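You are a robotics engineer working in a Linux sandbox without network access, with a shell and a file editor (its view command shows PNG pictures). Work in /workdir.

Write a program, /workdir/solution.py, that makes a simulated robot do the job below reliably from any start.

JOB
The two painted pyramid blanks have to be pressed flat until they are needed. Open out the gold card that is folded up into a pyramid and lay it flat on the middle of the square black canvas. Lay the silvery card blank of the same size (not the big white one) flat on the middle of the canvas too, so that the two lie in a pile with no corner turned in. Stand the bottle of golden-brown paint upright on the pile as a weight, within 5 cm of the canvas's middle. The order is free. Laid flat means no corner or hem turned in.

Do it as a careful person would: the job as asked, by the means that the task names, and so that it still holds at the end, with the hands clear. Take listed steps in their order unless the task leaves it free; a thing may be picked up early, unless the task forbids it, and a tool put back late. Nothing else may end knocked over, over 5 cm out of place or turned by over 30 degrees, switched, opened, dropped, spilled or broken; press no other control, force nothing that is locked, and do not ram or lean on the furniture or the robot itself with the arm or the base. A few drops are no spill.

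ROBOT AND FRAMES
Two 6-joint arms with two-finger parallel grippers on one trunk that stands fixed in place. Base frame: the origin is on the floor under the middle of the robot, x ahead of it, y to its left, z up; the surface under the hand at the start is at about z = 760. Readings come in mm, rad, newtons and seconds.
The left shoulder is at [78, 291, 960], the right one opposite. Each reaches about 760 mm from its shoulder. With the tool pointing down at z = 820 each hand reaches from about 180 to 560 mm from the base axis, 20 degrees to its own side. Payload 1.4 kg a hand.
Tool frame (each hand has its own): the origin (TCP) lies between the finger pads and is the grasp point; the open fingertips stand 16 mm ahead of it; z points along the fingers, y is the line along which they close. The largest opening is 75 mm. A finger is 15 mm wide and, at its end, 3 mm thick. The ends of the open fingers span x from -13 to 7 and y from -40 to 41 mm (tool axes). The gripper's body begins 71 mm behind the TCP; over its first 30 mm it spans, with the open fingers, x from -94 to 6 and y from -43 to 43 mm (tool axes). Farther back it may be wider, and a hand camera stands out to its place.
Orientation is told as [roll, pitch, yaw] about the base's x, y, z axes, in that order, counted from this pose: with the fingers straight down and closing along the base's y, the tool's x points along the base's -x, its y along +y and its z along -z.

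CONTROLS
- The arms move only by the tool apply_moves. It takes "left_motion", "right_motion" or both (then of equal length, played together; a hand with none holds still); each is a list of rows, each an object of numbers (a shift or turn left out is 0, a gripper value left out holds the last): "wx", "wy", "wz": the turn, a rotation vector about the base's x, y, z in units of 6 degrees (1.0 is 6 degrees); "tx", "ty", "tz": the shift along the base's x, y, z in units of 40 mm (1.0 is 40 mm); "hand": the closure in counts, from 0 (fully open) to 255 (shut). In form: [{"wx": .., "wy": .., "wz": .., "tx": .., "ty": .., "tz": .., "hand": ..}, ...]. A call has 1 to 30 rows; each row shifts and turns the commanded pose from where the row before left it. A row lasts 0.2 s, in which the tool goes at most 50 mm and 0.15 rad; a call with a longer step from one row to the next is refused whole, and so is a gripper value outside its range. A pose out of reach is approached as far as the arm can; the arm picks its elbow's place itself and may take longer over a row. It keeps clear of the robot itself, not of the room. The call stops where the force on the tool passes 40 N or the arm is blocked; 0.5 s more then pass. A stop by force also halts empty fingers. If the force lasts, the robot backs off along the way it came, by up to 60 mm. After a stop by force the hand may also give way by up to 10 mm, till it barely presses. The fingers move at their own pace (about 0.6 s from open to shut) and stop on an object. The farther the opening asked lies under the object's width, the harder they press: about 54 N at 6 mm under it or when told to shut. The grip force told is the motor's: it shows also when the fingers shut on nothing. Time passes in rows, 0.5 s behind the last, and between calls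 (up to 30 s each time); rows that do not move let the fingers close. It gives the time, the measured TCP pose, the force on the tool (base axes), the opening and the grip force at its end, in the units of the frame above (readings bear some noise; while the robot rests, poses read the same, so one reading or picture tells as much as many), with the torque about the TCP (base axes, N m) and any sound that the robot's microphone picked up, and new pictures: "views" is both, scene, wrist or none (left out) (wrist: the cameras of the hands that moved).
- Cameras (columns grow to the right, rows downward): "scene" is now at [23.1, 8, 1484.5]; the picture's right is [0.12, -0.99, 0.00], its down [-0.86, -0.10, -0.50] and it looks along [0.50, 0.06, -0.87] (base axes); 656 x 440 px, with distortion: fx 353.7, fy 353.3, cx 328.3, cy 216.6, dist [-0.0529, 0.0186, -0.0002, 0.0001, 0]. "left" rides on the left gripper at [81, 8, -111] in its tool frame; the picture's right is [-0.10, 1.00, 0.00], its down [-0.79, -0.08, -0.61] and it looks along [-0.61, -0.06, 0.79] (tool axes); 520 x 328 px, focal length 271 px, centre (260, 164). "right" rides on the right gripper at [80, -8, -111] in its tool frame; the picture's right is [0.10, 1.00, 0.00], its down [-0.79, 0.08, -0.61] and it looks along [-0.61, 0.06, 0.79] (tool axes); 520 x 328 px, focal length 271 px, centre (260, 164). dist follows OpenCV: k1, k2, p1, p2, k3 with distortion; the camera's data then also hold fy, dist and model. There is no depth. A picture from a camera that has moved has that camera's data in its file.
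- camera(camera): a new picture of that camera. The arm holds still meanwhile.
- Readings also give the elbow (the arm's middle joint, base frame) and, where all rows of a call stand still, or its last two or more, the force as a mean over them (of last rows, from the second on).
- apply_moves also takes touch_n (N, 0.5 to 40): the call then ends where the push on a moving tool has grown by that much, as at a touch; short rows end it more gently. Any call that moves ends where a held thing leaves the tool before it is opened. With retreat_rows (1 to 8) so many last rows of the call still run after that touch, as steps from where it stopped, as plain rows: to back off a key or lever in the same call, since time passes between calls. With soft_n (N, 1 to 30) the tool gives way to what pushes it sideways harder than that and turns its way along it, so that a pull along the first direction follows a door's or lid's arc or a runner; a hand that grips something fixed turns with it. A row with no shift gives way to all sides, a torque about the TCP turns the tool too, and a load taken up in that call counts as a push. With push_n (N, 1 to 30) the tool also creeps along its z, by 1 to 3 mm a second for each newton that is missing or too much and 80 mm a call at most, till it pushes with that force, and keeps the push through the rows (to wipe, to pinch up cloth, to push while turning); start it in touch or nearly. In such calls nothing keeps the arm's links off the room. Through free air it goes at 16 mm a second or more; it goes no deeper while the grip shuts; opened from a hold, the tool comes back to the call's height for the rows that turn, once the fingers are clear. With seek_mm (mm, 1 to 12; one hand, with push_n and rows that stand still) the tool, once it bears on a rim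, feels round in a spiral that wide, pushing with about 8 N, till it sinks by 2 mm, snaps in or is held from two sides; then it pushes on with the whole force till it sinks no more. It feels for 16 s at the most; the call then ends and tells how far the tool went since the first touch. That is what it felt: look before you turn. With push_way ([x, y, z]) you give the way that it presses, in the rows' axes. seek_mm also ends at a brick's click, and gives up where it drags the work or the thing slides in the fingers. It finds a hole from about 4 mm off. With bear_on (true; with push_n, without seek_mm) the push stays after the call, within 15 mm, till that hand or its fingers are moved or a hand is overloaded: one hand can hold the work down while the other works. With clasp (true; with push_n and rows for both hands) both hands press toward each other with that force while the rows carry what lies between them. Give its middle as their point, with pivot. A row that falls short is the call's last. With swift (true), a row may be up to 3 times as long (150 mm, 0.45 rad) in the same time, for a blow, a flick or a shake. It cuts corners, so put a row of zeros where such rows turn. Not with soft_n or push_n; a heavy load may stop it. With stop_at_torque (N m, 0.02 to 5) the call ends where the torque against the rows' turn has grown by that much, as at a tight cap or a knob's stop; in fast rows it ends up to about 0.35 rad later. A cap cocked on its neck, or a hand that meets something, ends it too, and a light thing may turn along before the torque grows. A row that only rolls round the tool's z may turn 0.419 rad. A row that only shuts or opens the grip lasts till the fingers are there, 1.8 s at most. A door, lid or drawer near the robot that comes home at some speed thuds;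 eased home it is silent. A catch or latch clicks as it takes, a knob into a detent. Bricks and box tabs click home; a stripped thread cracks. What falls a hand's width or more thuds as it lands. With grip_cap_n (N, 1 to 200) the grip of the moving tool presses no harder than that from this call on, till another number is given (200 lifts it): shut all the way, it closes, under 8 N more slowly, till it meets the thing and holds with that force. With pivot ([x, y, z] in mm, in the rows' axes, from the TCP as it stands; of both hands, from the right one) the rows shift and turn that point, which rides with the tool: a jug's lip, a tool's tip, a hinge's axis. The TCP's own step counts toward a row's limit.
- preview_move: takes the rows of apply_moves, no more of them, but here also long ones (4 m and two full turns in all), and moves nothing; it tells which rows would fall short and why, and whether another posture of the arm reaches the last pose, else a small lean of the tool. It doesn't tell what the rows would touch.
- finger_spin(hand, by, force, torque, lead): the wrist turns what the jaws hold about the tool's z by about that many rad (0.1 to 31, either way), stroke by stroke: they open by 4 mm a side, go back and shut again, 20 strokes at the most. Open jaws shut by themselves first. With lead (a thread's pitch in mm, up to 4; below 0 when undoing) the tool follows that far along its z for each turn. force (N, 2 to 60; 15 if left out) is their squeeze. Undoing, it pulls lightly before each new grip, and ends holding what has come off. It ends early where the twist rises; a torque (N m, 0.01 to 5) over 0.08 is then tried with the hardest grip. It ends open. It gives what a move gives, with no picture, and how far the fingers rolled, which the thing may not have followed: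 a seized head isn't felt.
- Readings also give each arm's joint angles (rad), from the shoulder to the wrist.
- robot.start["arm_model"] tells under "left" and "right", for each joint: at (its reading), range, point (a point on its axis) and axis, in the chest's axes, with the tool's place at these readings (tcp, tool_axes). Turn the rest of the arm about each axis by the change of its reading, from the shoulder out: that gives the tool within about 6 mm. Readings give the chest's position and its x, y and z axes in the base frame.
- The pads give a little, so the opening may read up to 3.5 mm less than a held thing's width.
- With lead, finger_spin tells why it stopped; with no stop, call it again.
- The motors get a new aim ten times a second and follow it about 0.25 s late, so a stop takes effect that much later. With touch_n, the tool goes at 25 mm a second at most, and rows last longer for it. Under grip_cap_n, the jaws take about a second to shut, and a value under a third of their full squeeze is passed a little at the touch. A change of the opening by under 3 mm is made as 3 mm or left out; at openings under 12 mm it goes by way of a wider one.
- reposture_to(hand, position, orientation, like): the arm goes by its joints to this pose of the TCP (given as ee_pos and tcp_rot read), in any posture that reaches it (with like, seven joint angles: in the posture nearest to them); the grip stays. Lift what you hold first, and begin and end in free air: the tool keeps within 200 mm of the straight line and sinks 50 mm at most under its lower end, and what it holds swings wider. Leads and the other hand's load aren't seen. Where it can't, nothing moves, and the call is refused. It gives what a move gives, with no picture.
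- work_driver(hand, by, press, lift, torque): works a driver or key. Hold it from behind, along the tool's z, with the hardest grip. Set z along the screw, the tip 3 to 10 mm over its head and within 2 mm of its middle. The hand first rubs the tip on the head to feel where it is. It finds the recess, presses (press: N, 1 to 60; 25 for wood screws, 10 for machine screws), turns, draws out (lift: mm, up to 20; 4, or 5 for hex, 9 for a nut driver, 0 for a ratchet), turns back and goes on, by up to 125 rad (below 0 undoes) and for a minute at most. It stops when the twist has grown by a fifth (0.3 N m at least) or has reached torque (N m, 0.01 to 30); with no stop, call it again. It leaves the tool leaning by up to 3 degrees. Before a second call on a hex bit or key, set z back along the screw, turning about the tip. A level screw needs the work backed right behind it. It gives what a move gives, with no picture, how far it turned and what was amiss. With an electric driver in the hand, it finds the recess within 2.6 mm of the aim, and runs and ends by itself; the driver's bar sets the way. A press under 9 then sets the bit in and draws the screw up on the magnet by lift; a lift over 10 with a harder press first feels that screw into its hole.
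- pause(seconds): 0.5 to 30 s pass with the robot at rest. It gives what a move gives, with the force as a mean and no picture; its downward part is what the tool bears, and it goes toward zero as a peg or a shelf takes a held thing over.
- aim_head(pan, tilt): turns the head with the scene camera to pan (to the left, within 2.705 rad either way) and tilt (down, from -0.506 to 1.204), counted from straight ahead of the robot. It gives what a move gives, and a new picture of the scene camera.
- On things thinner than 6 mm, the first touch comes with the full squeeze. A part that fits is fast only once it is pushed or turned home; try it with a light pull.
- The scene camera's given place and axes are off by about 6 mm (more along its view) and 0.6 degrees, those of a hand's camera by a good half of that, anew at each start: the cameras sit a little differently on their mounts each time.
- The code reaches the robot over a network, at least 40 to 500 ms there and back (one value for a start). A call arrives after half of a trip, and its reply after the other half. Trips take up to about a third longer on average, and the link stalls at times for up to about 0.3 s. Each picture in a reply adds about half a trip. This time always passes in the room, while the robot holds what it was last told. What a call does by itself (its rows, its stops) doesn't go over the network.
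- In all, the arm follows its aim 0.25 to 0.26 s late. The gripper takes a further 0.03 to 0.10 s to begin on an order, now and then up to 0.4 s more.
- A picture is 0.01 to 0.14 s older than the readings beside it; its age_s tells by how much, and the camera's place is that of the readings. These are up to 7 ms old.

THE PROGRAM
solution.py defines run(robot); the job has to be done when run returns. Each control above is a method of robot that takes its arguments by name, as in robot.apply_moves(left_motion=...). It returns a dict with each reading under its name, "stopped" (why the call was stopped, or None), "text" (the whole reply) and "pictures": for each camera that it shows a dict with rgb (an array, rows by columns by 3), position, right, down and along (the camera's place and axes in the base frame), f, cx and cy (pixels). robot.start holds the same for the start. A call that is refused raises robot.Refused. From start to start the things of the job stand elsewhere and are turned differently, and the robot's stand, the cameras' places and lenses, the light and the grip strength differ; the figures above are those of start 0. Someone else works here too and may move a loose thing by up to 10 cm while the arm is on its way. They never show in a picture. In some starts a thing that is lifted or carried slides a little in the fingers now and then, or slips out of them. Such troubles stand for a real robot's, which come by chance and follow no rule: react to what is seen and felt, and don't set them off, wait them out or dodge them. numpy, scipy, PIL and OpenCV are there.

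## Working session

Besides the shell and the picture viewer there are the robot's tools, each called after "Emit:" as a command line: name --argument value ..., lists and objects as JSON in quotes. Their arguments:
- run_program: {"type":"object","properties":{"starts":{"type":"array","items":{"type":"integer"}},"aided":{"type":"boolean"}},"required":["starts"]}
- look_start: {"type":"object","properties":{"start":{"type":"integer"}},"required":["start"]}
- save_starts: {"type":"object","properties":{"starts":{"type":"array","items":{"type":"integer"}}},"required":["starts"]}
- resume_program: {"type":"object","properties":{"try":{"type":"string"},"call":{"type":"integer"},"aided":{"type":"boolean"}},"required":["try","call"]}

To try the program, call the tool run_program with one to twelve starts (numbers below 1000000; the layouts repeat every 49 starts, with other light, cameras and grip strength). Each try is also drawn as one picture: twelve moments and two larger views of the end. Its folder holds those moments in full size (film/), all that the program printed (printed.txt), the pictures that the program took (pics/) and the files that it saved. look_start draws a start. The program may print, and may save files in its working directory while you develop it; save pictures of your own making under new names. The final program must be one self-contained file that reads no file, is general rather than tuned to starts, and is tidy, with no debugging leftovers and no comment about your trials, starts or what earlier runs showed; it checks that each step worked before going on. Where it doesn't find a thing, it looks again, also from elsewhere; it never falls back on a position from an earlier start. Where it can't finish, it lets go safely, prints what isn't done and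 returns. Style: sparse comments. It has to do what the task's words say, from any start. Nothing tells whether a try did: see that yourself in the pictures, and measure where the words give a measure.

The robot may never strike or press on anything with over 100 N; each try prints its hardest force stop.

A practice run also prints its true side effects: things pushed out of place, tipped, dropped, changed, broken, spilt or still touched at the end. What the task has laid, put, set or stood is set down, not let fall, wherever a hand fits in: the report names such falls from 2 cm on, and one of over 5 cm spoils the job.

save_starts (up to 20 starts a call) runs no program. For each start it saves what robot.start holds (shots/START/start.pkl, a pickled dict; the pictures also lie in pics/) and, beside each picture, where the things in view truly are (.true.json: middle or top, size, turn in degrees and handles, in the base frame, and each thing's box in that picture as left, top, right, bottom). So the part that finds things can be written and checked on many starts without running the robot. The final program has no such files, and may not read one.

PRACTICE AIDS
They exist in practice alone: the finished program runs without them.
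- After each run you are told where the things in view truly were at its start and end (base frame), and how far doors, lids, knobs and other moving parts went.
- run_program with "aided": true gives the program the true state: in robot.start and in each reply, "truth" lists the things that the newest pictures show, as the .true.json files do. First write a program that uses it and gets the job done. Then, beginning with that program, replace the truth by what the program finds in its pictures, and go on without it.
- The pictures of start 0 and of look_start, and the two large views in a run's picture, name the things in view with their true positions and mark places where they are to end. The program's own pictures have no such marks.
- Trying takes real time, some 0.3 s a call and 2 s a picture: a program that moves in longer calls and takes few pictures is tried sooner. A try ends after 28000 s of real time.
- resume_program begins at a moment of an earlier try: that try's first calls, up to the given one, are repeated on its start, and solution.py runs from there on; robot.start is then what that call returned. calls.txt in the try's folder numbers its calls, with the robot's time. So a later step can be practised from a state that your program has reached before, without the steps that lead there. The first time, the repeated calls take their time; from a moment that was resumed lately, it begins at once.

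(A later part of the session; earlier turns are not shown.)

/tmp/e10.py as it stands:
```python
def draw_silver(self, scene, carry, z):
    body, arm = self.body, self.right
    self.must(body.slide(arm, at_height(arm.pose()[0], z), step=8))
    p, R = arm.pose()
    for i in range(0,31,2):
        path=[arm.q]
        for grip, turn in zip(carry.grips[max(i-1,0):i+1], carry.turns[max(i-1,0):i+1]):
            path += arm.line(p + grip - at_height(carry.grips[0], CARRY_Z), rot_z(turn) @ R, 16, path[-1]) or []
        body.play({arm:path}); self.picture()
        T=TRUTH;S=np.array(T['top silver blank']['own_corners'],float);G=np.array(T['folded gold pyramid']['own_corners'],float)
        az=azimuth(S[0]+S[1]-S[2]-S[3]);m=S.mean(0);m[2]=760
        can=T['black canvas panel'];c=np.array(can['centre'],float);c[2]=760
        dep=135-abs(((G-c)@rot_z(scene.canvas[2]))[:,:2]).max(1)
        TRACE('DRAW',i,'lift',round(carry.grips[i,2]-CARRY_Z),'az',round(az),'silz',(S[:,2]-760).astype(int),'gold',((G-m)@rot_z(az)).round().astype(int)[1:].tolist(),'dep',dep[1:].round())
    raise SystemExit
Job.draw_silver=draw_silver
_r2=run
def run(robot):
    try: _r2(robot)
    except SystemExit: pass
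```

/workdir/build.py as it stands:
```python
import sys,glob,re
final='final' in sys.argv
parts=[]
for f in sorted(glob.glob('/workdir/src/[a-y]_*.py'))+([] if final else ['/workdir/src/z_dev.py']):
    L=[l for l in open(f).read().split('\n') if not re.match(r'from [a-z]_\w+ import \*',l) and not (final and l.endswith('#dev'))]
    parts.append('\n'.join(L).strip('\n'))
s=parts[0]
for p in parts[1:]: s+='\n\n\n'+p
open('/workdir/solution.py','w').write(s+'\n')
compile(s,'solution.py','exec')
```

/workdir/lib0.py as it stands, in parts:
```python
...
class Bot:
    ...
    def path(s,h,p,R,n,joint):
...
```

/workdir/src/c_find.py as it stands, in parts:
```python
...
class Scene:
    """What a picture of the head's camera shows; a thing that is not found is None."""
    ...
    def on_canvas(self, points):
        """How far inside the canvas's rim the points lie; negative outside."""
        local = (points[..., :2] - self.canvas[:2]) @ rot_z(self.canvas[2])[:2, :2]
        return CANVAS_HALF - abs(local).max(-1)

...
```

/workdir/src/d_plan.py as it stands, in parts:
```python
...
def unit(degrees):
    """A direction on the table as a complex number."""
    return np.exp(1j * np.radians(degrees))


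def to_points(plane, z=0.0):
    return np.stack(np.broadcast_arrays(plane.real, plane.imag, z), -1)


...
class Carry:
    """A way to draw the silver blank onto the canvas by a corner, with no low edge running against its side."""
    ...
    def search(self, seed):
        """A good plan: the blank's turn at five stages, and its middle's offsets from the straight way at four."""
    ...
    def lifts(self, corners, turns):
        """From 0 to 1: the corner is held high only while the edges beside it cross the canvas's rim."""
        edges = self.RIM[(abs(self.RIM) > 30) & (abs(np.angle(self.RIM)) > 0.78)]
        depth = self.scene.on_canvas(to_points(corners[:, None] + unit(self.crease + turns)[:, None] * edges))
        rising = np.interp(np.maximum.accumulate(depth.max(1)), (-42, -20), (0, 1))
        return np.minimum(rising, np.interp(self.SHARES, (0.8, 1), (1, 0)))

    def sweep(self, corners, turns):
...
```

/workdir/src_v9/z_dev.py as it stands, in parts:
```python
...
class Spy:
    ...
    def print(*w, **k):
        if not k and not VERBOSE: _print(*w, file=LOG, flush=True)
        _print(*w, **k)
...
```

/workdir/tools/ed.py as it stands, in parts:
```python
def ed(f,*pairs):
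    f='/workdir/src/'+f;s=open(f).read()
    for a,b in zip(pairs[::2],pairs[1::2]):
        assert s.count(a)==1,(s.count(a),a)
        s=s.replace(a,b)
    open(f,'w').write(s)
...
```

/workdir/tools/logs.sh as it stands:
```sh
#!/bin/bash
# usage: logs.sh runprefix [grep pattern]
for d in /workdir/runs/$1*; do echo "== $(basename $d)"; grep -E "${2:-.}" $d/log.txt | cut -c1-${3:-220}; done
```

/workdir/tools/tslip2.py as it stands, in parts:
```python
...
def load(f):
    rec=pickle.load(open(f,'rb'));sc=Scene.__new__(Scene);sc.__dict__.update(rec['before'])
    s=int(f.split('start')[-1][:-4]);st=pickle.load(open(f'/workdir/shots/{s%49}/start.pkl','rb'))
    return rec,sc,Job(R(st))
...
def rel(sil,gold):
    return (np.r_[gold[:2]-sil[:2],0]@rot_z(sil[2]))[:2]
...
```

```bash
cd /workdir; python - <<'E'
import sys; sys.path.insert(0,'tools')
from ed import ed
ed('d_plan.py',
'''        """From 0 to 1: the corner is held high only while the edges beside it cross the canvas's rim."""
''','''        """From 0 to 1: the corner is held high only while the edges beside it cross the canvas's rim.

        Held high for longer, it tilts the pyramid, whose back foot then drags on that rim.
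        """
''',
'''        rising = np.interp(np.maximum.accumulate(depth.max(1)), (-42, -20), (0, 1))
        return np.minimum(rising, np.interp(self.SHARES, (0.8, 1), (1, 0)))
''','''        depth = np.maximum.accumulate(depth)
        near = (abs(edges) < 115) & (depth[-1] > 0)
        crossed = min(self.SHARES[(depth[:, near] > 0).all(1).argmax()], 0.8)
        rising = np.interp(depth.max(1), (-42, -20), (0, 1))
        return np.minimum(rising, np.interp(self.SHARES - crossed, (0.02, 0.12), (1, 0)))
''')
E
cat > /tmp/s12.py <<'E'
import sys;sys.path[:0]=['/workdir/tools','/workdir/src']
from tslip2 import *
D=pickle.load(open('/workdir/view/slip_v9.pkl','rb'));rows=[]
for r in D:
    b,a=r['before'],r['after']
    if a['silver'] is None: continue
    sc=Scene.__new__(Scene);sc.__dict__.update(b);c=Carry.__new__(Carry);c.scene=sc;c.crease=r['crease']
    slip=rel(a['silver'],a['gold'])-rel(b['silver'],b['gold'])
    L=c.lifts(r['corners'],r['turns']);w=unit(r['crease']+r['turns'])
    dep=lambda x,y:sc.on_canvas(to_points(r['corners']+w*(complex(x+108,y+108)*unit(-45))))
    first=lambda d:(d>0).argmax() if (d>0).any() else 99
    rows.append((np.linalg.norm(slip),f"{r['name'][9:]} slip {np.linalg.norm(slip):.0f} up {(L>.5).argmax()} down {30-(L>.5)[::-1].argmax()} max {L.max():.1f} foot {first(dep(40,-52))} tip {first(dep(80,-108))}"))
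t=[t for _,t in sorted(rows,reverse=True)]
for i in range(0,len(t),2): print(' | '.join(t[i:i+2]))
E
python /tmp/s12.py; python tools/exp.py /tmp/e10.py
```

```text
391 slip 144 up 4 down 13 max 1.0 foot 12 tip 12 | 195 slip 112 up 4 down 12 max 1.0 foot 11 tip 10
244 slip 97 up 3 down 13 max 1.0 foot 12 tip 15 | 342 slip 85 up 7 down 17 max 1.0 foot 16 tip 24
166 slip 66 up 3 down 21 max 1.0 foot 20 tip 30 | 147 slip 51 up 4 down 24 max 1.0 foot 21 tip 99
168 slip 43 up 4 down 22 max 1.0 foot 22 tip 30 | 173 slip 38 up 8 down 26 max 1.0 foot 26 tip 99
154 slip 35 up 5 down 26 max 1.0 foot 23 tip 99 | 151 slip 29 up 3 down 26 max 1.0 foot 22 tip 30
190 slip 28 up 4 down 14 max 1.0 foot 22 tip 29 | 155 slip 27 up 5 down 21 max 1.0 foot 24 tip 99
182 slip 27 up 5 down 16 max 1.0 foot 21 tip 25 | 167 slip 25 up 5 down 17 max 1.0 foot 19 tip 30
176 slip 25 up 3 down 26 max 1.0 foot 25 tip 99 | 293 slip 24 up 6 down 14 max 1.0 foot 17 tip 99
130 slip 24 up 6 down 17 max 1.0 foot 21 tip 26 | 152 slip 22 up 5 down 20 max 1.0 foot 23 tip 29
193 slip 22 up 5 down 19 max 1.0 foot 23 tip 28 | 132 slip 21 up 3 down 14 max 1.0 foot 19 tip 29
179 slip 21 up 5 down 17 max 1.0 foot 22 tip 27 | 191 slip 21 up 3 down 12 max 1.0 foot 16 tip 28
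180 slip 20 up 3 down 18 max 1.0 foot 22 tip 30 | 181 slip 20 up 3 down 14 max 1.0 foot 19 tip 29
172 slip 19 up 2 down 26 max 1.0 foot 21 tip 30 | 133 slip 18 up 5 down 16 max 1.0 foot 22 tip 27
189 slip 17 up 6 down 17 max 1.0 foot 22 tip 25 | 170 slip 15 up 4 down 26 max 1.0 foot 25 tip 30
158 slip 14 up 5 down 20 max 1.0 foot 16 tip 18 | 188 slip 14 up 4 down 25 max 1.0 foot 18 tip 99
135 slip 14 up 0 down 26 max 1.0 foot 21 tip 29 | 159 slip 13 up 7 down 26 max 1.0 foot 24 tip 99
164 slip 13 up 6 down 20 max 1.0 foot 25 tip 30 | 149 slip 13 up 3 down 20 max 1.0 foot 23 tip 99
120 slip 12 up 5 down 16 max 1.0 foot 22 tip 27 | 192 slip 12 up 2 down 26 max 1.0 foot 26 tip 30
165 slip 12 up 1 down 26 max 1.0 foot 21 tip 29 | 156 slip 12 up 7 down 16 max 1.0 foot 21 tip 24
177 slip 11 up 3 down 26 max 1.0 foot 25 tip 30 | 128 slip 11 up 2 down 26 max 1.0 foot 26 tip 99
131 slip 11 up 5 down 22 max 1.0 foot 24 tip 30 | 194 slip 11 up 5 down 20 max 1.0 foot 22 tip 30
184 slip 10 up 0 down 26 max 1.0 foot 27 tip 30 | 183 slip 10 up 4 down 18 max 1.0 foot 22 tip 99
178 slip 9 up 9 down 26 max 1.0 foot 28 tip 30 | 157 slip 9 up 5 down 22 max 1.0 foot 18 tip 99
150 slip 9 up 5 down 16 max 1.0 foot 21 tip 27 | 169 slip 8 up 5 down 15 max 1.0 foot 21 tip 28
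171 slip 8 up 3 down 26 max 1.0 foot 23 tip 99 | 175 slip 8 up 3 down 26 max 1.0 foot 27 tip 30
161 slip 8 up 4 down 26 max 1.0 foot 26 tip 30 | 174 slip 8 up 3 down 13 max 1.0 foot 17 tip 29
134 slip 7 up 5 down 19 max 1.0 foot 24 tip 99 | 163 slip 6 up 4 down 17 max 1.0 foot 20 tip 30
186 slip 6 up 7 down 26 max 1.0 foot 25 tip 99 | 185 slip 6 up 5 down 24 max 1.0 foot 18 tip 28
148 slip 4 up 4 down 17 max 1.0 foot 22 tip 30 | 153 slip 4 up 8 down 23 max 1.0 foot 24 tip 99
187 slip 2 up 5 down 22 max 1.0 foot 20 tip 24 | 162 slip 2 up 6 down 26 max 1.0 foot 26 tip 99
```

Emit:
run_program --starts '[256,342,166]' --aided true

```text
start 256: the program ran to its end; ended at 106 s after 75 calls; force stops 0; side effects: none; picture: runs/066_start256/film.png
truly, at the start (base frame, mm): folded gold pyramid middle [555.0, 331.0, 792.0], its own corners [[461.0, 250.0, 767.0], [468.0, 243.0, 767.0], [676.0, 298.0, 762.0], [528.0, 454.0, 762.0]], 73% lying open; middle of the canvas top [474.0, -112.0, 775.0], turned 130.0 degrees; top silver blank middle [519.0, 291.0, 764.0], its own corners [[688.0, 265.0, 764.0], [579.0, 451.0, 761.0], [390.0, 339.0, 767.0], [494.0, 153.0, 766.0]], 100% lying open; gold paint bottle middle [672.0, -29.0, 807.0], turned 47.0 degrees; black canvas panel middle [474.0, -112.0, 768.0], turned 130.0 degrees; big white pyramid blank middle [232.0, 424.0, 761.0], its own corners [[23.0, 438.0, 762.0], [160.0, 208.0, 761.0], [403.0, 383.0, 764.0], [249.0, 596.0, 765.0]], 100% lying open; gold paint cap middle [672.0, -29.0, 849.0], turned 47.0 degrees
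truly, at the end (base frame, mm): folded gold pyramid middle [499.0, -40.0, 804.0], its own corners [[436.0, -151.0, 779.0], [465.0, -163.0, 779.0], [624.0, -18.0, 775.0], [425.0, 64.0, 777.0]], 78% lying open; middle of the canvas top [474.0, -112.0, 775.0], turned 130.0 degrees; top silver blank middle [470.0, -115.0, 777.0], its own corners [[641.0, -96.0, 777.0], [487.0, 56.0, 776.0], [334.0, -102.0, 779.0], [482.0, -255.0, 779.0]], 100% lying open; gold paint bottle middle [672.0, -29.0, 807.0], turned 47.0 degrees; black canvas panel middle [474.0, -112.0, 768.0], turned 130.0 degrees; dial middle [679.0, -410.0, 808.0], turned to 0.0 degrees (shut 0.0, open 355.0); kitchen timer middle [679.0, -410.0, 777.0], turned 145.0 degrees; big white pyramid blank middle [232.0, 424.0, 761.0], its own corners [[23.0, 438.0, 762.0], [160.0, 208.0, 761.0], [403.0, 383.0, 764.0], [249.0, 596.0, 765.0]], 100% lying open; gold paint cap middle [672.0, -29.0, 849.0], turned 47.0 degrees; brush rinsing jar middle [813.0, -318.0, 807.0], turned 135.0 degrees; dish of gold paint middle [827.0, -134.0, 774.0], turned 135.0 degrees; small spray bottle middle [799.0, -502.0, 872.0], turned 155.0 degrees
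truly, parts that move: dial turns from 0 (shut) to 355 (open) degrees: 0 at the start, 0 to 0 on the way, 0 at the end

start 342: the program ran to its end; ended at 101 s after 72 calls; force stops 0; side effects: none; picture: runs/066_start342/film.png
truly, at the start (base frame, mm): folded gold pyramid middle [625.0, 260.0, 792.0], its own corners [[532.0, 179.0, 767.0], [539.0, 172.0, 767.0], [747.0, 227.0, 762.0], [599.0, 384.0, 762.0]], 73% lying open; middle of the canvas top [447.0, -100.0, 775.0], turned -15.0 degrees; top silver blank middle [590.0, 220.0, 764.0], its own corners [[759.0, 194.0, 764.0], [649.0, 381.0, 761.0], [461.0, 268.0, 767.0], [565.0, 82.0, 766.0]], 100% lying open; gold paint bottle middle [736.0, -203.0, 807.0], turned 180.0 degrees; black canvas panel middle [447.0, -100.0, 768.0], turned -15.0 degrees; big white pyramid blank middle [303.0, 353.0, 761.0], its own corners [[93.0, 367.0, 762.0], [231.0, 138.0, 761.0], [474.0, 313.0, 764.0], [320.0, 525.0, 765.0]], 100% lying open
truly, at the end (base frame, mm): folded gold pyramid middle [480.0, -17.0, 803.0], its own corners [[427.0, -135.0, 779.0], [468.0, -146.0, 779.0], [602.0, 23.0, 776.0], [394.0, 78.0, 777.0]], 80% lying open; middle of the canvas top [447.0, -100.0, 775.0], turned -15.0 degrees; top silver blank middle [448.0, -96.0, 777.0], its own corners [[618.0, -76.0, 778.0], [463.0, 75.0, 775.0], [311.0, -84.0, 779.0], [460.0, -236.0, 779.0]], 100% lying open; gold paint bottle middle [736.0, -203.0, 807.0], turned 180.0 degrees; black canvas panel middle [447.0, -100.0, 768.0], turned -15.0 degrees; gold paint cap middle [736.0, -203.0, 849.0], turned 180.0 degrees; big white pyramid blank middle [303.0, 353.0, 761.0], its own corners [[93.0, 367.0, 762.0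], [231.0, 138.0, 761.0], [474.0, 313.0, 764.0], [320.0, 525.0, 765.0]], 100% lying open; dish of white glue middle [64.0, 523.0, 774.0], turned 135.0 degrees; dial middle [750.0, -481.0, 808.0], turned to 0.0 degrees (shut 0.0, open 355.0); kitchen timer middle [750.0, -481.0, 777.0], turned 145.0 degrees
truly, parts that move: dial turns from 0 (shut) to 355 (open) degrees: 0 at the start, 0 to 0 on the way, 0 at the end

start 166: the program ran to its end; ended at 169 s after 108 calls; force stops 0; side effects: none; picture: runs/066_start166/film.png
truly, at the start (base frame, mm): folded gold pyramid middle [676.0, 192.0, 789.0], its own corners [[552.0, 202.0, 762.0], [551.0, 189.0, 763.0], [739.0, 82.0, 760.0], [745.0, 298.0, 760.0]], 75% lying open; middle of the canvas top [366.0, 4.0, 775.0], turned 90.0 degrees; top silver blank middle [622.0, 189.0, 761.0], its own corners [[724.0, 51.0, 761.0], [778.0, 260.0, 760.0], [565.0, 314.0, 763.0], [507.0, 109.0, 763.0]], 100% lying open; gold paint bottle middle [629.0, -228.0, 807.0], turned 117.0 degrees; black canvas panel middle [366.0, 4.0, 768.0], turned 90.0 degrees; dial middle [240.0, -420.0, 808.0], turned to 0.0 degrees (shut 0.0, open 355.0); kitchen timer middle [240.0, -420.0, 777.0], turned 100.0 degrees; gold paint cap middle [629.0, -228.0, 849.0], turned 117.0 degrees; dish of gold paint middle [540.0, -330.0, 774.0], turned 90.0 degrees; brush rinsing jar middle [400.0, -450.0, 807.0], turned 90.0 degrees
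truly, at the end (base frame, mm): folded gold pyramid middle [413.0, 60.0, 804.0], its own corners [[311.0, -16.0, 779.0], [329.0, -35.0, 780.0], [535.0, 26.0, 776.0], [390.0, 185.0, 777.0]], 79% lying open; middle of the canvas top [366.0, 4.0, 775.0], turned 90.0 degrees; top silver blank middle [367.0, 8.0, 777.0], its own corners [[534.0, -29.0, 777.0], [437.0, 165.0, 776.0], [242.0, 65.0, 779.0], [333.0, -127.0, 779.0]], 100% lying open; gold paint bottle middle [629.0, -228.0, 807.0], turned 117.0 degrees; black canvas panel middle [366.0, 4.0, 768.0], turned 90.0 degrees; dish of gold paint middle [540.0, -330.0, 774.0], turned 90.0 degrees; dial middle [240.0, -420.0, 808.0], turned to 0.0 degrees (shut 0.0, open 355.0); kitchen timer middle [240.0, -420.0, 777.0], turned 100.0 degrees; brush rinsing jar middle [400.0, -450.0, 807.0], turned 90.0 degrees; gold paint cap middle [629.0, -228.0, 849.0], turned 117.0 degrees; dish of silver paint middle [640.0, -330.0, 774.0], turned 90.0 degrees; big white pyramid blank middle [514.0, 486.0, 761.0], its own corners [[375.0, 644.0, 762.0], [311.0, 384.0, 761.0], [606.0, 336.0, 764.0], [648.0, 595.0, 765.0]], 100% lying open
truly, parts that move: dial turns from 0 (shut) to 355 (open) degrees: 0 at the start, 0 to 0 on the way, 0 at the end
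Trouble: the silver card's corner was missed
```

```bash
cd /workdir && bash tools/logs.sh 066 'DRAW (8|1.|2.|30) |room' 170 | tr -s ' ' | sed 's/DRAW //'
```

```text
== 066_start166
room [60. 0. 0.] az 39 bottle gap 110 [31. 32. 42. 54. 68. 69.] {'snag': (0.1, 0.0), 'strain': 0, 'stand': 15, 'clutter': 55, 'beside': 23}
room [0. 0. 0.] az 38 bottle gap 102 [30. 32. 53. 69. 69. 69.] {'snag': (0.1, 0.0), 'strain': 0, 'stand': 15, 'clutter': 55, 'beside': 25}
8 lift 22 az -9 silz [ 1 0 13 72] gold [[-90, -25, 26], [120, -67, 0], [67, 143, 0]] dep [ 19. -183. -161.]
10 lift 22 az -2 silz [ 1 0 24 74] gold [[-89, -25, 29], [121, -66, 0], [66, 143, 0]] dep [ 36. -173. -125.]
12 lift 22 az 5 silz [ 0 1 32 73] gold [[-86, -27, 29], [125, -65, 0], [68, 142, 2]] dep [ 52. -162. -110.]
14 lift 22 az 11 silz [ 1 0 31 76] gold [[-84, -27, 31], [126, -64, 0], [68, 143, 4]] dep [ 68. -145. -107.]
16 lift 22 az 17 silz [ 8 0 24 76] gold [[-83, -26, 31], [126, -63, 0], [68, 144, 7]] dep [ 86. -124. -100.]
18 lift 22 az 23 silz [12 2 23 78] gold [[-83, -23, 31], [127, -61, 2], [69, 145, 8]] dep [ 104. -104. -93.]
20 lift 12 az 24 silz [16 12 19 68] gold [[-84, -20, 21], [128, -62, 10], [70, 146, 14]] dep [122. -87. -84.]
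22 lift 0 az 24 silz [18 13 19 58] gold [[-83, -19, 21], [128, -62, 10], [71, 146, 15]] dep [132. -76. -77.]
24 lift 0 az 24 silz [18 15 19 59] gold [[-77, -26, 18], [135, -59, 14], [71, 146, 16]] dep [116. -65. -65.]
26 lift 0 az 25 silz [18 16 19 59] gold [[-77, -27, 17], [136, -60, 15], [71, 146, 16]] dep [108. -56. -57.]
28 lift 0 az 25 silz [18 16 19 59] gold [[-77, -27, 17], [136, -59, 15], [71, 146, 16]] dep [101. -45. -50.]
30 lift 0 az 25 silz [18 16 19 59] gold [[-78, -28, 17], [136, -59, 16], [71, 147, 16]] dep [ 92. -35. -43.]
== 066_start256
room [0. 0. 0.] az 57 bottle gap 37 [75. 82. 83. 85. 85. 86.] {'snag': (0.0, 0.0), 'strain': 0, 'stand': 143, 'clutter': -46, 'beside': 25}
8 lift 22 az 40 silz [ 1 0 28 68] gold [[-96, -21, 41], [109, -73, 0], [63, 138, 0]] dep [ -11. -171. -170.]
10 lift 22 az 40 silz [ 1 1 30 67] gold [[-96, -22, 41], [110, -73, 0], [62, 138, 0]] dep [ 11. -147. -151.]
12 lift 22 az 40 silz [ 1 1 38 70] gold [[-94, -23, 44], [111, -72, 0], [61, 138, 1]] dep [ 34. -125. -129.]
14 lift 22 az 40 silz [ 0 0 41 72] gold [[-93, -23, 46], [112, -71, 0], [61, 138, 1]] dep [ 44. -105. -121.]
16 lift 12 az 42 silz [11 0 30 62] gold [[-94, -24, 35], [115, -71, 7], [62, 138, 1]] dep [ 53. -85. -116.]
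18 lift 0 az 42 silz [17 0 22 50] gold [[-92, -16, 24], [116, -70, 11], [65, 138, 2]] dep [ 54. -63. -108.]
20 lift 0 az 43 silz [17 4 25 52] gold [[-90, -19, 25], [119, -69, 13], [64, 140, 7]] dep [ 75. -45. -93.]
22 lift 0 az 43 silz [17 13 27 54] gold [[-76, -31, 23], [137, -55, 14], [67, 150, 13]] dep [102. -46. -83.]
24 lift 0 az 42 silz [17 16 27 54] gold [[-62, -34, 20], [152, -41, 16], [70, 158, 16]] dep [ 97. -42. -71.]
26 lift 0 az 44 silz [18 16 25 51] gold [[-63, -34, 18], [153, -41, 16], [70, 158, 17]] dep [ 94. -40. -63.]
28 lift 0 az 44 silz [18 16 24 50] gold [[-62, -34, 18], [153, -41, 16], [70, 157, 17]] dep [ 94. -39. -46.]
30 lift 0 az 44 silz [17 16 25 51] gold [[-62, -34, 18], [154, -42, 16], [71, 157, 17]] dep [ 94. -39. -30.]
== 066_start342
room [0. 0. 0.] az 57 bottle gap 128 [75. 78. 81. 83. 85. 88.] {'snag': (0.0, 0.0), 'strain': 0, 'stand': 140, 'clutter': -50, 'beside': 23}
8 lift 21 az 35 silz [ 1 0 16 67] gold [[-94, -20, 30], [115, -65, 0], [64, 144, 0]] dep [ -61. -190. -288.]
10 lift 22 az 36 silz [ 1 0 16 68] gold [[-93, -20, 31], [115, -65, 0], [64, 144, 0]] dep [ -34. -166. -260.]
12 lift 22 az 37 silz [ 1 0 18 68] gold [[-92, -20, 32], [116, -65, 0], [64, 144, 0]] dep [ -8. -143. -232.]
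14 lift 22 az 38 silz [ 1 0 18 70] gold [[-93, -20, 33], [115, -66, 0], [65, 144, 0]] dep [ 14. -122. -210.]
16 lift 19 az 39 silz [ 1 0 16 68] gold [[-92, -21, 32], [116, -65, 0], [64, 144, 0]] dep [ 36. -104. -188.]
18 lift 4 az 38 silz [12 0 18 56] gold [[-90, -15, 23], [119, -61, 4], [67, 147, 0]] dep [ 49. -88. -174.]
20 lift 0 az 39 silz [17 0 19 52] gold [[-90, -14, 26], [119, -62, 6], [70, 148, 0]] dep [ 70. -69. -155.]
22 lift 0 az 40 silz [18 0 22 52] gold [[-89, -14, 29], [120, -62, 6], [70, 148, 0]] dep [ 92. -49. -132.]
24 lift 0 az 40 silz [17 0 24 52] gold [[-75, -23, 19], [138, -54, 12], [69, 149, 2]] dep [ 108. -48. -110.]
26 lift 0 az 42 silz [17 9 23 54] gold [[-54, -49, 18], [161, -35, 13], [64, 156, 14]] dep [105. -55. -80.]
28 lift 0 az 43 silz [17 12 23 55] gold [[-44, -58, 17], [170, -27, 15], [61, 159, 16]] dep [ 94. -42. -51.]
30 lift 0 az 44 silz [18 15 23 54] gold [[-43, -58, 17], [170, -27, 16], [61, 159, 18]] dep [ 92. -20. -23.]
```

```bash
cd /workdir; cat > /tmp/s13.py <<'E'
import glob,re,numpy as np
nums=lambda t:np.array(re.findall(r'-?\d+\.?\d*',t),float)
rows=[]
for f in sorted(glob.glob('/workdir/runs/0[4-6]*/log.txt')):
    look=None;buf=None
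    for l in open(f).read().split('\n'):
        m=re.search(r'LOOK can (\[.*?\]) sil (\[.*?\]|None) gold (\[.*?\]|None)',l)
        if m:
            new=[None if g=='None' else nums(g) for g in m.groups()]
            if buf and len(buf)>=6 and look[1] is not None:
                mv=999 if new[1] is None else np.linalg.norm((new[1]-look[1])[:2])
                t=[re.sub(r'touch \w+ tip z|lag|held|now','',b).split() for b in buf if b.startswith('touch')]
                g=[b.split() for b in buf if b.startswith('gold shift')]
                rows.append((mv,f"{f.split('/')[-2].replace('start','')} moved {mv:.0f} pin {'/'.join(t[0])} st {g[0][4]},{g[0][5]} | slide {'/'.join(t[1])} way {nums(buf[-1])[:2]}"))
            look=new;buf=None
        elif l.startswith('pin '): buf=[l]
        elif buf and l.startswith(('touch','gold shift','slid')): buf.append(l)
rows.sort(reverse=True)
for r in rows[:26]+rows[-12:]: print(r[1])
E
python /tmp/s13.py; sed -n '/^\[62\]/,/^\[88\]/p' runs/064_start342/log.txt | cut -c1-170; sed -n 63,88p runs/064_start342/calls.txt | tr '\n' ' '; ls runs/064_start342/film
```

```text
063_244 moved 999 pin 779/-5/8/-0.2 st 20,30 | slide 784/-2/10/0.4 way [-13. -89.]
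062_342 moved 999 pin 778/-3/12/0.1 st 90,30 | slide 790/-2/8/0.6 way [ 69. -58.]
060_391 moved 999 pin 781/-2/7/-0.4 st 40,40 | slide 786/-2/12/-0.2 way [ -54. -182.]
060_342 moved 999 pin 780/-3/7/-0.2 st 65,40 | slide 787/-2/12/0.3 way [ -51. -143.]
060_342 moved 999 pin 779/-1/11/0.6 st 65,30 | slide 786/-2/12/0.7 way [ -10. -130.]
060_244 moved 999 pin 781/-3/8/0.1 st 40,40 | slide 786/-1/11/0.7 way [ -79. -143.]
064_342 moved 63 pin 778/-2/11/0.3 st 90,30 | slide 786/-2/12/0.5 way [-35. -83.]
062_342 moved 58 pin 780/-2/6/-0.3 st 65,40 | slide 787/-1/12/0.7 way [-51. -74.]
062_342 moved 57 pin 778/-3/12/0.5 st 90,30 | slide 790/-3/10/0.2 way [ 32. -84.]
062_342 moved 51 pin 780/-2/6/-0.4 st 65,40 | slide 787/-2/6/0.1 way [-58. -69.]
062_342 moved 39 pin 782/-4/10/0.4 st 0,30 | slide 787/-3/7/0.1 way [-67.  53.]
062_342 moved 39 pin 781/-5/10/0.5 st 40,40 | slide 790/-2/9/0.7 way [-43.  68.]
061_391 moved 33 pin 780/-5/10/0.4 st 40,30 | slide 786/-2/12/0.3 way [-10. -89.]
062_342 moved 28 pin 779/-2/12/0.6 st 65,30 | slide 786/-5/8/0.3 way [-72. -11.]
064_256 moved 26 pin 778/-5/7/-0.1 st 20,30 | slide 777/-2/10/0.1 way [ 50. -75.]
063_244 moved 25 pin 779/-4/7/-0.2 st 90,30 | slide 786/0/9/0.8 way [-84.  19.]
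062_342 moved 13 pin 778/-3/12/0.2 st 90,30 | slide 789/-3/9/0.3 way [-10. -89.]
062_342 moved 13 pin 777/-4/12/0.5 st -20,30 | slide 785/-4/6/0.1 way [-11. -30.]
061_391 moved 12 pin 778/-6/8/0.3 st 90,30 | slide 786/0/10/0.4 way [-36. -82.]
064_391 moved 11 pin 779/-3/6/-0.2 st 20,30 | slide 786/-2/12/0.7 way [ -5. -26.]
061_391 moved 10 pin 779/-9/11/0.0 st 0,40 | slide 785/0/9/0.2 way [-42.  -1.]
064_256 moved 10 pin 777/-4/12/0.1 st 0,30 | slide 777/-3/11/0.6 way [-87. -23.]
058_98 moved 10 pin 777/-4/12/0.5 st 40,30 | slide 782/-9/7/0.0 way [-57. -75.]
041_132 moved 10 pin 769/-5/11/0.4 st 20,40 | slide 787/-3/7/0.0 way [-46. -41.]
051_142 moved 9 pin 781/-3/8/0.1 st 20,30 | slide 780/-3/7/0.1 way [-67. -33.]
041_120 moved 9 pin 779/-1/11/0.1 st 90,40 | slide 785/-2/12/0.6 way [-26. -45.]
044_136 moved 5 pin 779/-1/10/0.3 st 65,30 | slide 784/-3/11/0.4 way [ -4. -30.]
041_133 moved 5 pin 774/-3/8/-0.4 st 40,30 | slide 781/-4/8/0.2 way [ -8. -35.]
064_195 moved 4 pin 779/-1/11/0.2 st 65,30 | slide 785/-2/11/0.2 way [-21. -73.]
061_391 moved 4 pin 778/-6/8/-0.1 st -20,30 | slide 788/-1/13/0.0 way [-23. -87.]
060_293 moved 4 pin 779/-4/7/0.0 st 20,30 | slide 786/0/10/0.5 way [  6. -49.]
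058_123 moved 4 pin 777/-3/11/0.6 st 65,30 | slide 777/-4/11/0.3 way [-27. -55.]
064_207 moved 4 pin 777/-2/10/0.2 st 65,30 | slide 777/-2/10/0.1 way [-25. -66.]
051_145 moved 4 pin 779/-1/11/0.6 st 90,30 | slide 781/-2/7/0.1 way [-21. -50.]
064_244 moved 4 pin 778/-3/12/0.1 st 90,30 | slide 786/-2/11/0.6 way [-33. -67.]
058_110 moved 3 pin 786/-2/11/0.7 st 90,40 | slide 780/-2/7/0.1 way [  8. -46.]
041_131 moved 3 pin 781/-3/8/-0.1 st 65,30 | slide 773/-3/7/0.0 way [-13. -28.]
064_342 moved 3 pin 779/-4/7/-0.1 st 20,30 | slide 785/-2/11/0.5 way [  9. -90.]
[62] LOOK can [ 453. -117.   75.] sil [6, 10, 48, 0] gold [29, 66, 267, 31] bot [300, -101, 760] [0.73 0.88 0.81 0.85 0.76]
    TRUE can [ 447 -100] sil [8 9] c11 az 49 top 20 open 1.0 gold [27 61] c84 az -93 top 50 open 1.0 w [303 353] bot [ 289 -103] z 0.0 tilt 0
pin [ -6. -75.   1.] 36 apart [-35. -83.   0.] [0. 0.]
gold shift right stance 90 30 [-8. 11. -1.] spot [ -6. -75.] cost [7. 3.] 0.72
touch right tip z 778 lag -2 held 11 now 0.3
gold shift left stance -20 30 [-9. -1. 10.] spot [-21.  98.] cost [0. 0.] 0.58
touch left tip z 786 lag -2 held 12 now 0.5
slid [-35. -83.   0.] [-28. -86.   3.]
[88] LOOK can [ 454. -113.   76.] sil [-1, -53, 74, 0] gold [-9, 21, 299, 18] bot [299, -105, 760] [0.65 0.87 0.73 0.81 0.74]
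63 130.7 s apply_moves 64 132.5 s apply_moves 65 133.8 s apply_moves 66 134.7 s apply_moves 67 135.6 s apply_moves 68 136.4 s apply_moves 69 137.3 s apply_moves 70 138.2 s apply_moves 71 139.1 s apply_moves 72 140.1 s apply_moves 73 141.2 s apply_moves 74 145.9 s apply_moves 75 147.7 s apply_moves 76 149.0 s apply_moves 77 150.3 s apply_moves 78 151.2 s apply_moves 79 152.1 s apply_moves 80 153.0 s apply_moves 81 153.9 s apply_moves 82 155.0 s apply_moves 83 156.1 s apply_moves 84 157.1 s apply_moves 85 161.0 s apply_moves 86 167.7 s apply_moves 87 168.9 s aim_head 88 169.2 s camera 00_0s.png
01_32s.png
02_58s.png
03_85s.png
04_99s.png
05_124s.png
06_148s.png
07_169s.png
08_214s.png
09_241s.png
10_285s.png
11_306s.png
```

```bash
cd /workdir && python build.py final && rm -rf src_v10 && cp -r src src_v10 && cp solution.py view/final_v10.py && python -m pyflakes solution.py 2>/dev/null; python -c "import solution" && grep -nE "TRACE|PEEK|#dev|LEGS|COST|MATCH|open\(|pickle" solution.py; awk 'length>120' solution.py; diff view/final_v9.py solution.py
```

```text
363a364,368
> def blank_outline(pose):
>     faces = blank_shape(pose[None], 0.0)[0, ..., :2]
>     return np.r_[faces[0, :2], faces[:, 2]]
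> 
> 
366,368c371,373
<     faces = blank_shape(pose[None], 0.0)[0, ..., :2]
<     outline = np.float32(np.r_[faces[0, :2], faces[:, 2]])
<     return np.array([cv2.pointPolygonTest(outline, (x, y), True) for x, y in points[:, :2].tolist()])
---
>     outline = np.float32(blank_outline(pose))
>     depths = [cv2.pointPolygonTest(outline, point, True) for point in points[..., :2].reshape(-1, 2).tolist()]
>     return np.reshape(depths, points.shape[:-1])
682a688
> RIM_STEP = 21.7
758,765c764,798
< def blank_rim():
<     """Points round a blank and their outward normals, from the held corner, with its crease along the real axis."""
<     corners = (np.array([-1 - 1j, 1 - 1j, 0, 1 + 1j, -1 + 1j]) + 1 + 1j) * CARD_HALF * unit(-45)
<     edges = list(zip(corners, np.roll(corners, -1)))
<     runs = [np.linspace(a, b, round(abs(b - a) / 21.7), endpoint=False) for a, b in edges]
<     rim = np.concatenate(runs)
<     normal = -1j * (np.roll(rim, -1) - np.roll(rim, 1))
<     return rim, normal / abs(normal)
---
> def to_plane(points):
>     return points[..., 0] + 1j * points[..., 1]
> 
> 
> def rim_points(corners):
>     """Evenly spaced points round an outline whose corners run anticlockwise."""
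>     edges = zip(corners, np.roll(corners, -1))
>     return np.concatenate([np.linspace(a, b, round(abs(b - a) / RIM_STEP), endpoint=False) for a, b in edges])
> 
> 
> def snag(rim, depth, lowness):
>     """How badly a card's low edges butt against what they enter, by plan, moment and point of its rim.
> 
>     An edge rides up onto a thing only if it comes aslant, with its raised end first.
>     """
>     normal = -1j * (np.roll(rim, -1, -1) - np.roll(rim, 1, -1))[:, 1:]
>     leading = (np.diff(rim, axis=1) * np.conj(normal)).real > 0
>     leading = leading | np.roll(leading, 1, -1) | np.roll(leading, -1, -1)
>     crossings = sum((depth[:, 1:] > doubt) & (depth[:, :-1] <= doubt) for doubt in (0, -12))
>     slant = (np.maximum(np.roll(depth, 1, -1), np.roll(depth, -1, -1)) - depth)[:, 1:] / RIM_STEP
>     return 200 * (crossings * leading * lowness * shortfall(slant, 0.5) ** 4).sum((1, 2))
> 
> 
> def first_leg(scene, way):
>     """The next stretch to slide the gold blank; it makes a detour where its edges would catch on the straight way."""
>     rim = rim_points(to_plane(blank_outline(scene.gold)))
>     lowness = np.interp(abs(rim - to_plane(scene.gold)), (70, 105), (0, 1))
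>     goal, bends = to_plane(way), to_plane(way[:2] / 2 + grid(*[np.arange(-120, 121, 15.0)] * 2))
>     bends = np.r_[goal, bends[abs(bends) > 30]][:, None]
>     shares = np.linspace(0, 1, 13)
>     rims = rim + np.c_[bends * shares, bends + (goal - bends) * shares[1:]][..., None]
>     depths = on_blank(scene.silver, to_points(rims)), scene.on_canvas(to_points(rims))
>     cost = sum(snag(rims, depth, lowness) for depth in depths) + (abs(bends) + abs(goal - bends))[:, 0] / 4
>     cost[1:] += 15
>     return capped(to_points(bends[cost.argmin(), 0]), 90)
773c806,807
<     RIM, NORMAL = blank_rim()
---
>     # The blank's rim from the held corner, with its crease along the real axis.
>     RIM = rim_points(np.array([0, 2, 1 + 1j, 2 + 2j, 2j]) * CARD_HALF * unit(-45))
779,780c813,818
<         riders = (blank_shape(scene.gold[None], 0.0)[0, :, 1:].reshape(-1, 3) - scene.on_silver(0, 0)) @ rot_z(crease)
<         self.outline = np.r_[self.RIM, CREASE + riders[:, 0] + 1j * riders[:, 1]]
---
>         foot = rim_points(to_plane(blank_shape(scene.gold[None], 0.0)[0, :, 1]))
>         rider = CREASE + (foot - to_plane(scene.silver)) * unit(-crease)
>         self.outline = np.r_[self.RIM, rider[::5]]
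>         # The blank hangs low away from the hand, and the pyramid's foot where it juts into the blank's notch.
>         self.rims = ((self.RIM, np.interp(abs(self.RIM), (55, 105), (0, 1))),
>                      (rider, np.interp(abs(rider - 2 * CARD_HALF * unit(-45)), (100, 160), (1, 0))))
813c851,854
<         """From 0 to 1: the corner is held high only while the edges beside it cross the canvas's rim."""
---
>         """From 0 to 1: the corner is held high only while the edges beside it cross the canvas's rim.
> 
>         Held high for longer, it tilts the pyramid, whose back foot then drags on that rim.
>         """
816,817c857,861
<         rising = np.interp(np.maximum.accumulate(depth.max(1)), (-42, -20), (0, 1))
<         return np.minimum(rising, np.interp(self.SHARES, (0.8, 1), (1, 0)))
---
>         depth = np.maximum.accumulate(depth)
>         near = (abs(edges) < 115) & (depth[-1] > 0)
>         crossed = min(self.SHARES[(depth[:, near] > 0).all(1).argmax()], 0.8)
>         rising = np.interp(depth.max(1), (-42, -20), (0, 1))
>         return np.minimum(rising, np.interp(self.SHARES - crossed, (0.02, 0.12), (1, 0)))
839,847c883,884
<         rim = corners[..., None] + ways * self.RIM
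<         depth = self.scene.on_canvas(to_points(rim))
<         # A low edge rides up the canvas's side only if it meets it aslant, its lifted end first.
<         leading = (np.diff(rim, axis=1) * np.conj(ways[:, 1:] * self.NORMAL)).real > 0
<         crossings = sum((depth[:, 1:] > doubt) & (depth[:, :-1] <= doubt) for doubt in (0, -12))
<         leading = leading | np.roll(leading, 1, -1) | np.roll(leading, -1, -1)
<         climbing = crossings * leading * np.interp(abs(self.RIM), (55, 105), (0, 1))
<         slant = (np.maximum(np.roll(depth, 1, -1), np.roll(depth, -1, -1)) - depth)[:, 1:] / 21.7
<         snag = 200 * (climbing * shortfall(slant, 0.5) ** 4).sum((1, 2))
---
>         rims = [(corners[..., None] + ways * rim, lowness) for rim, lowness in self.rims]
>         snags = [snag(rim, self.scene.on_canvas(to_points(rim)), lowness) for rim, lowness in rims]
853c890
<         way = abs(np.diff(rim[..., ::8], axis=1)).mean(2).sum(1) / 20 + abs(np.diff(turns)).sum(1) / 15
---
>         way = abs(np.diff(rims[0][0][..., ::8], axis=1)).mean(2).sum(1) / 20 + abs(np.diff(turns)).sum(1) / 15
858c895
<         return -(snag + 3 * strain + way + askew + crowding)
---
>         return -(sum(snags) + 3 * strain + way + askew + crowding)
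1371c1408,1409
<         pins, margins = self.bare_silver(scene, STILL, apart)
---
>         leg = first_leg(scene, apart)
>         pins, margins = self.bare_silver(scene, STILL, leg)
1374c1412
<             return self.slide_gold_alone(scene, apart, pins, margins)
---
>             return self.slide_gold_alone(scene, leg, pins, margins)
```

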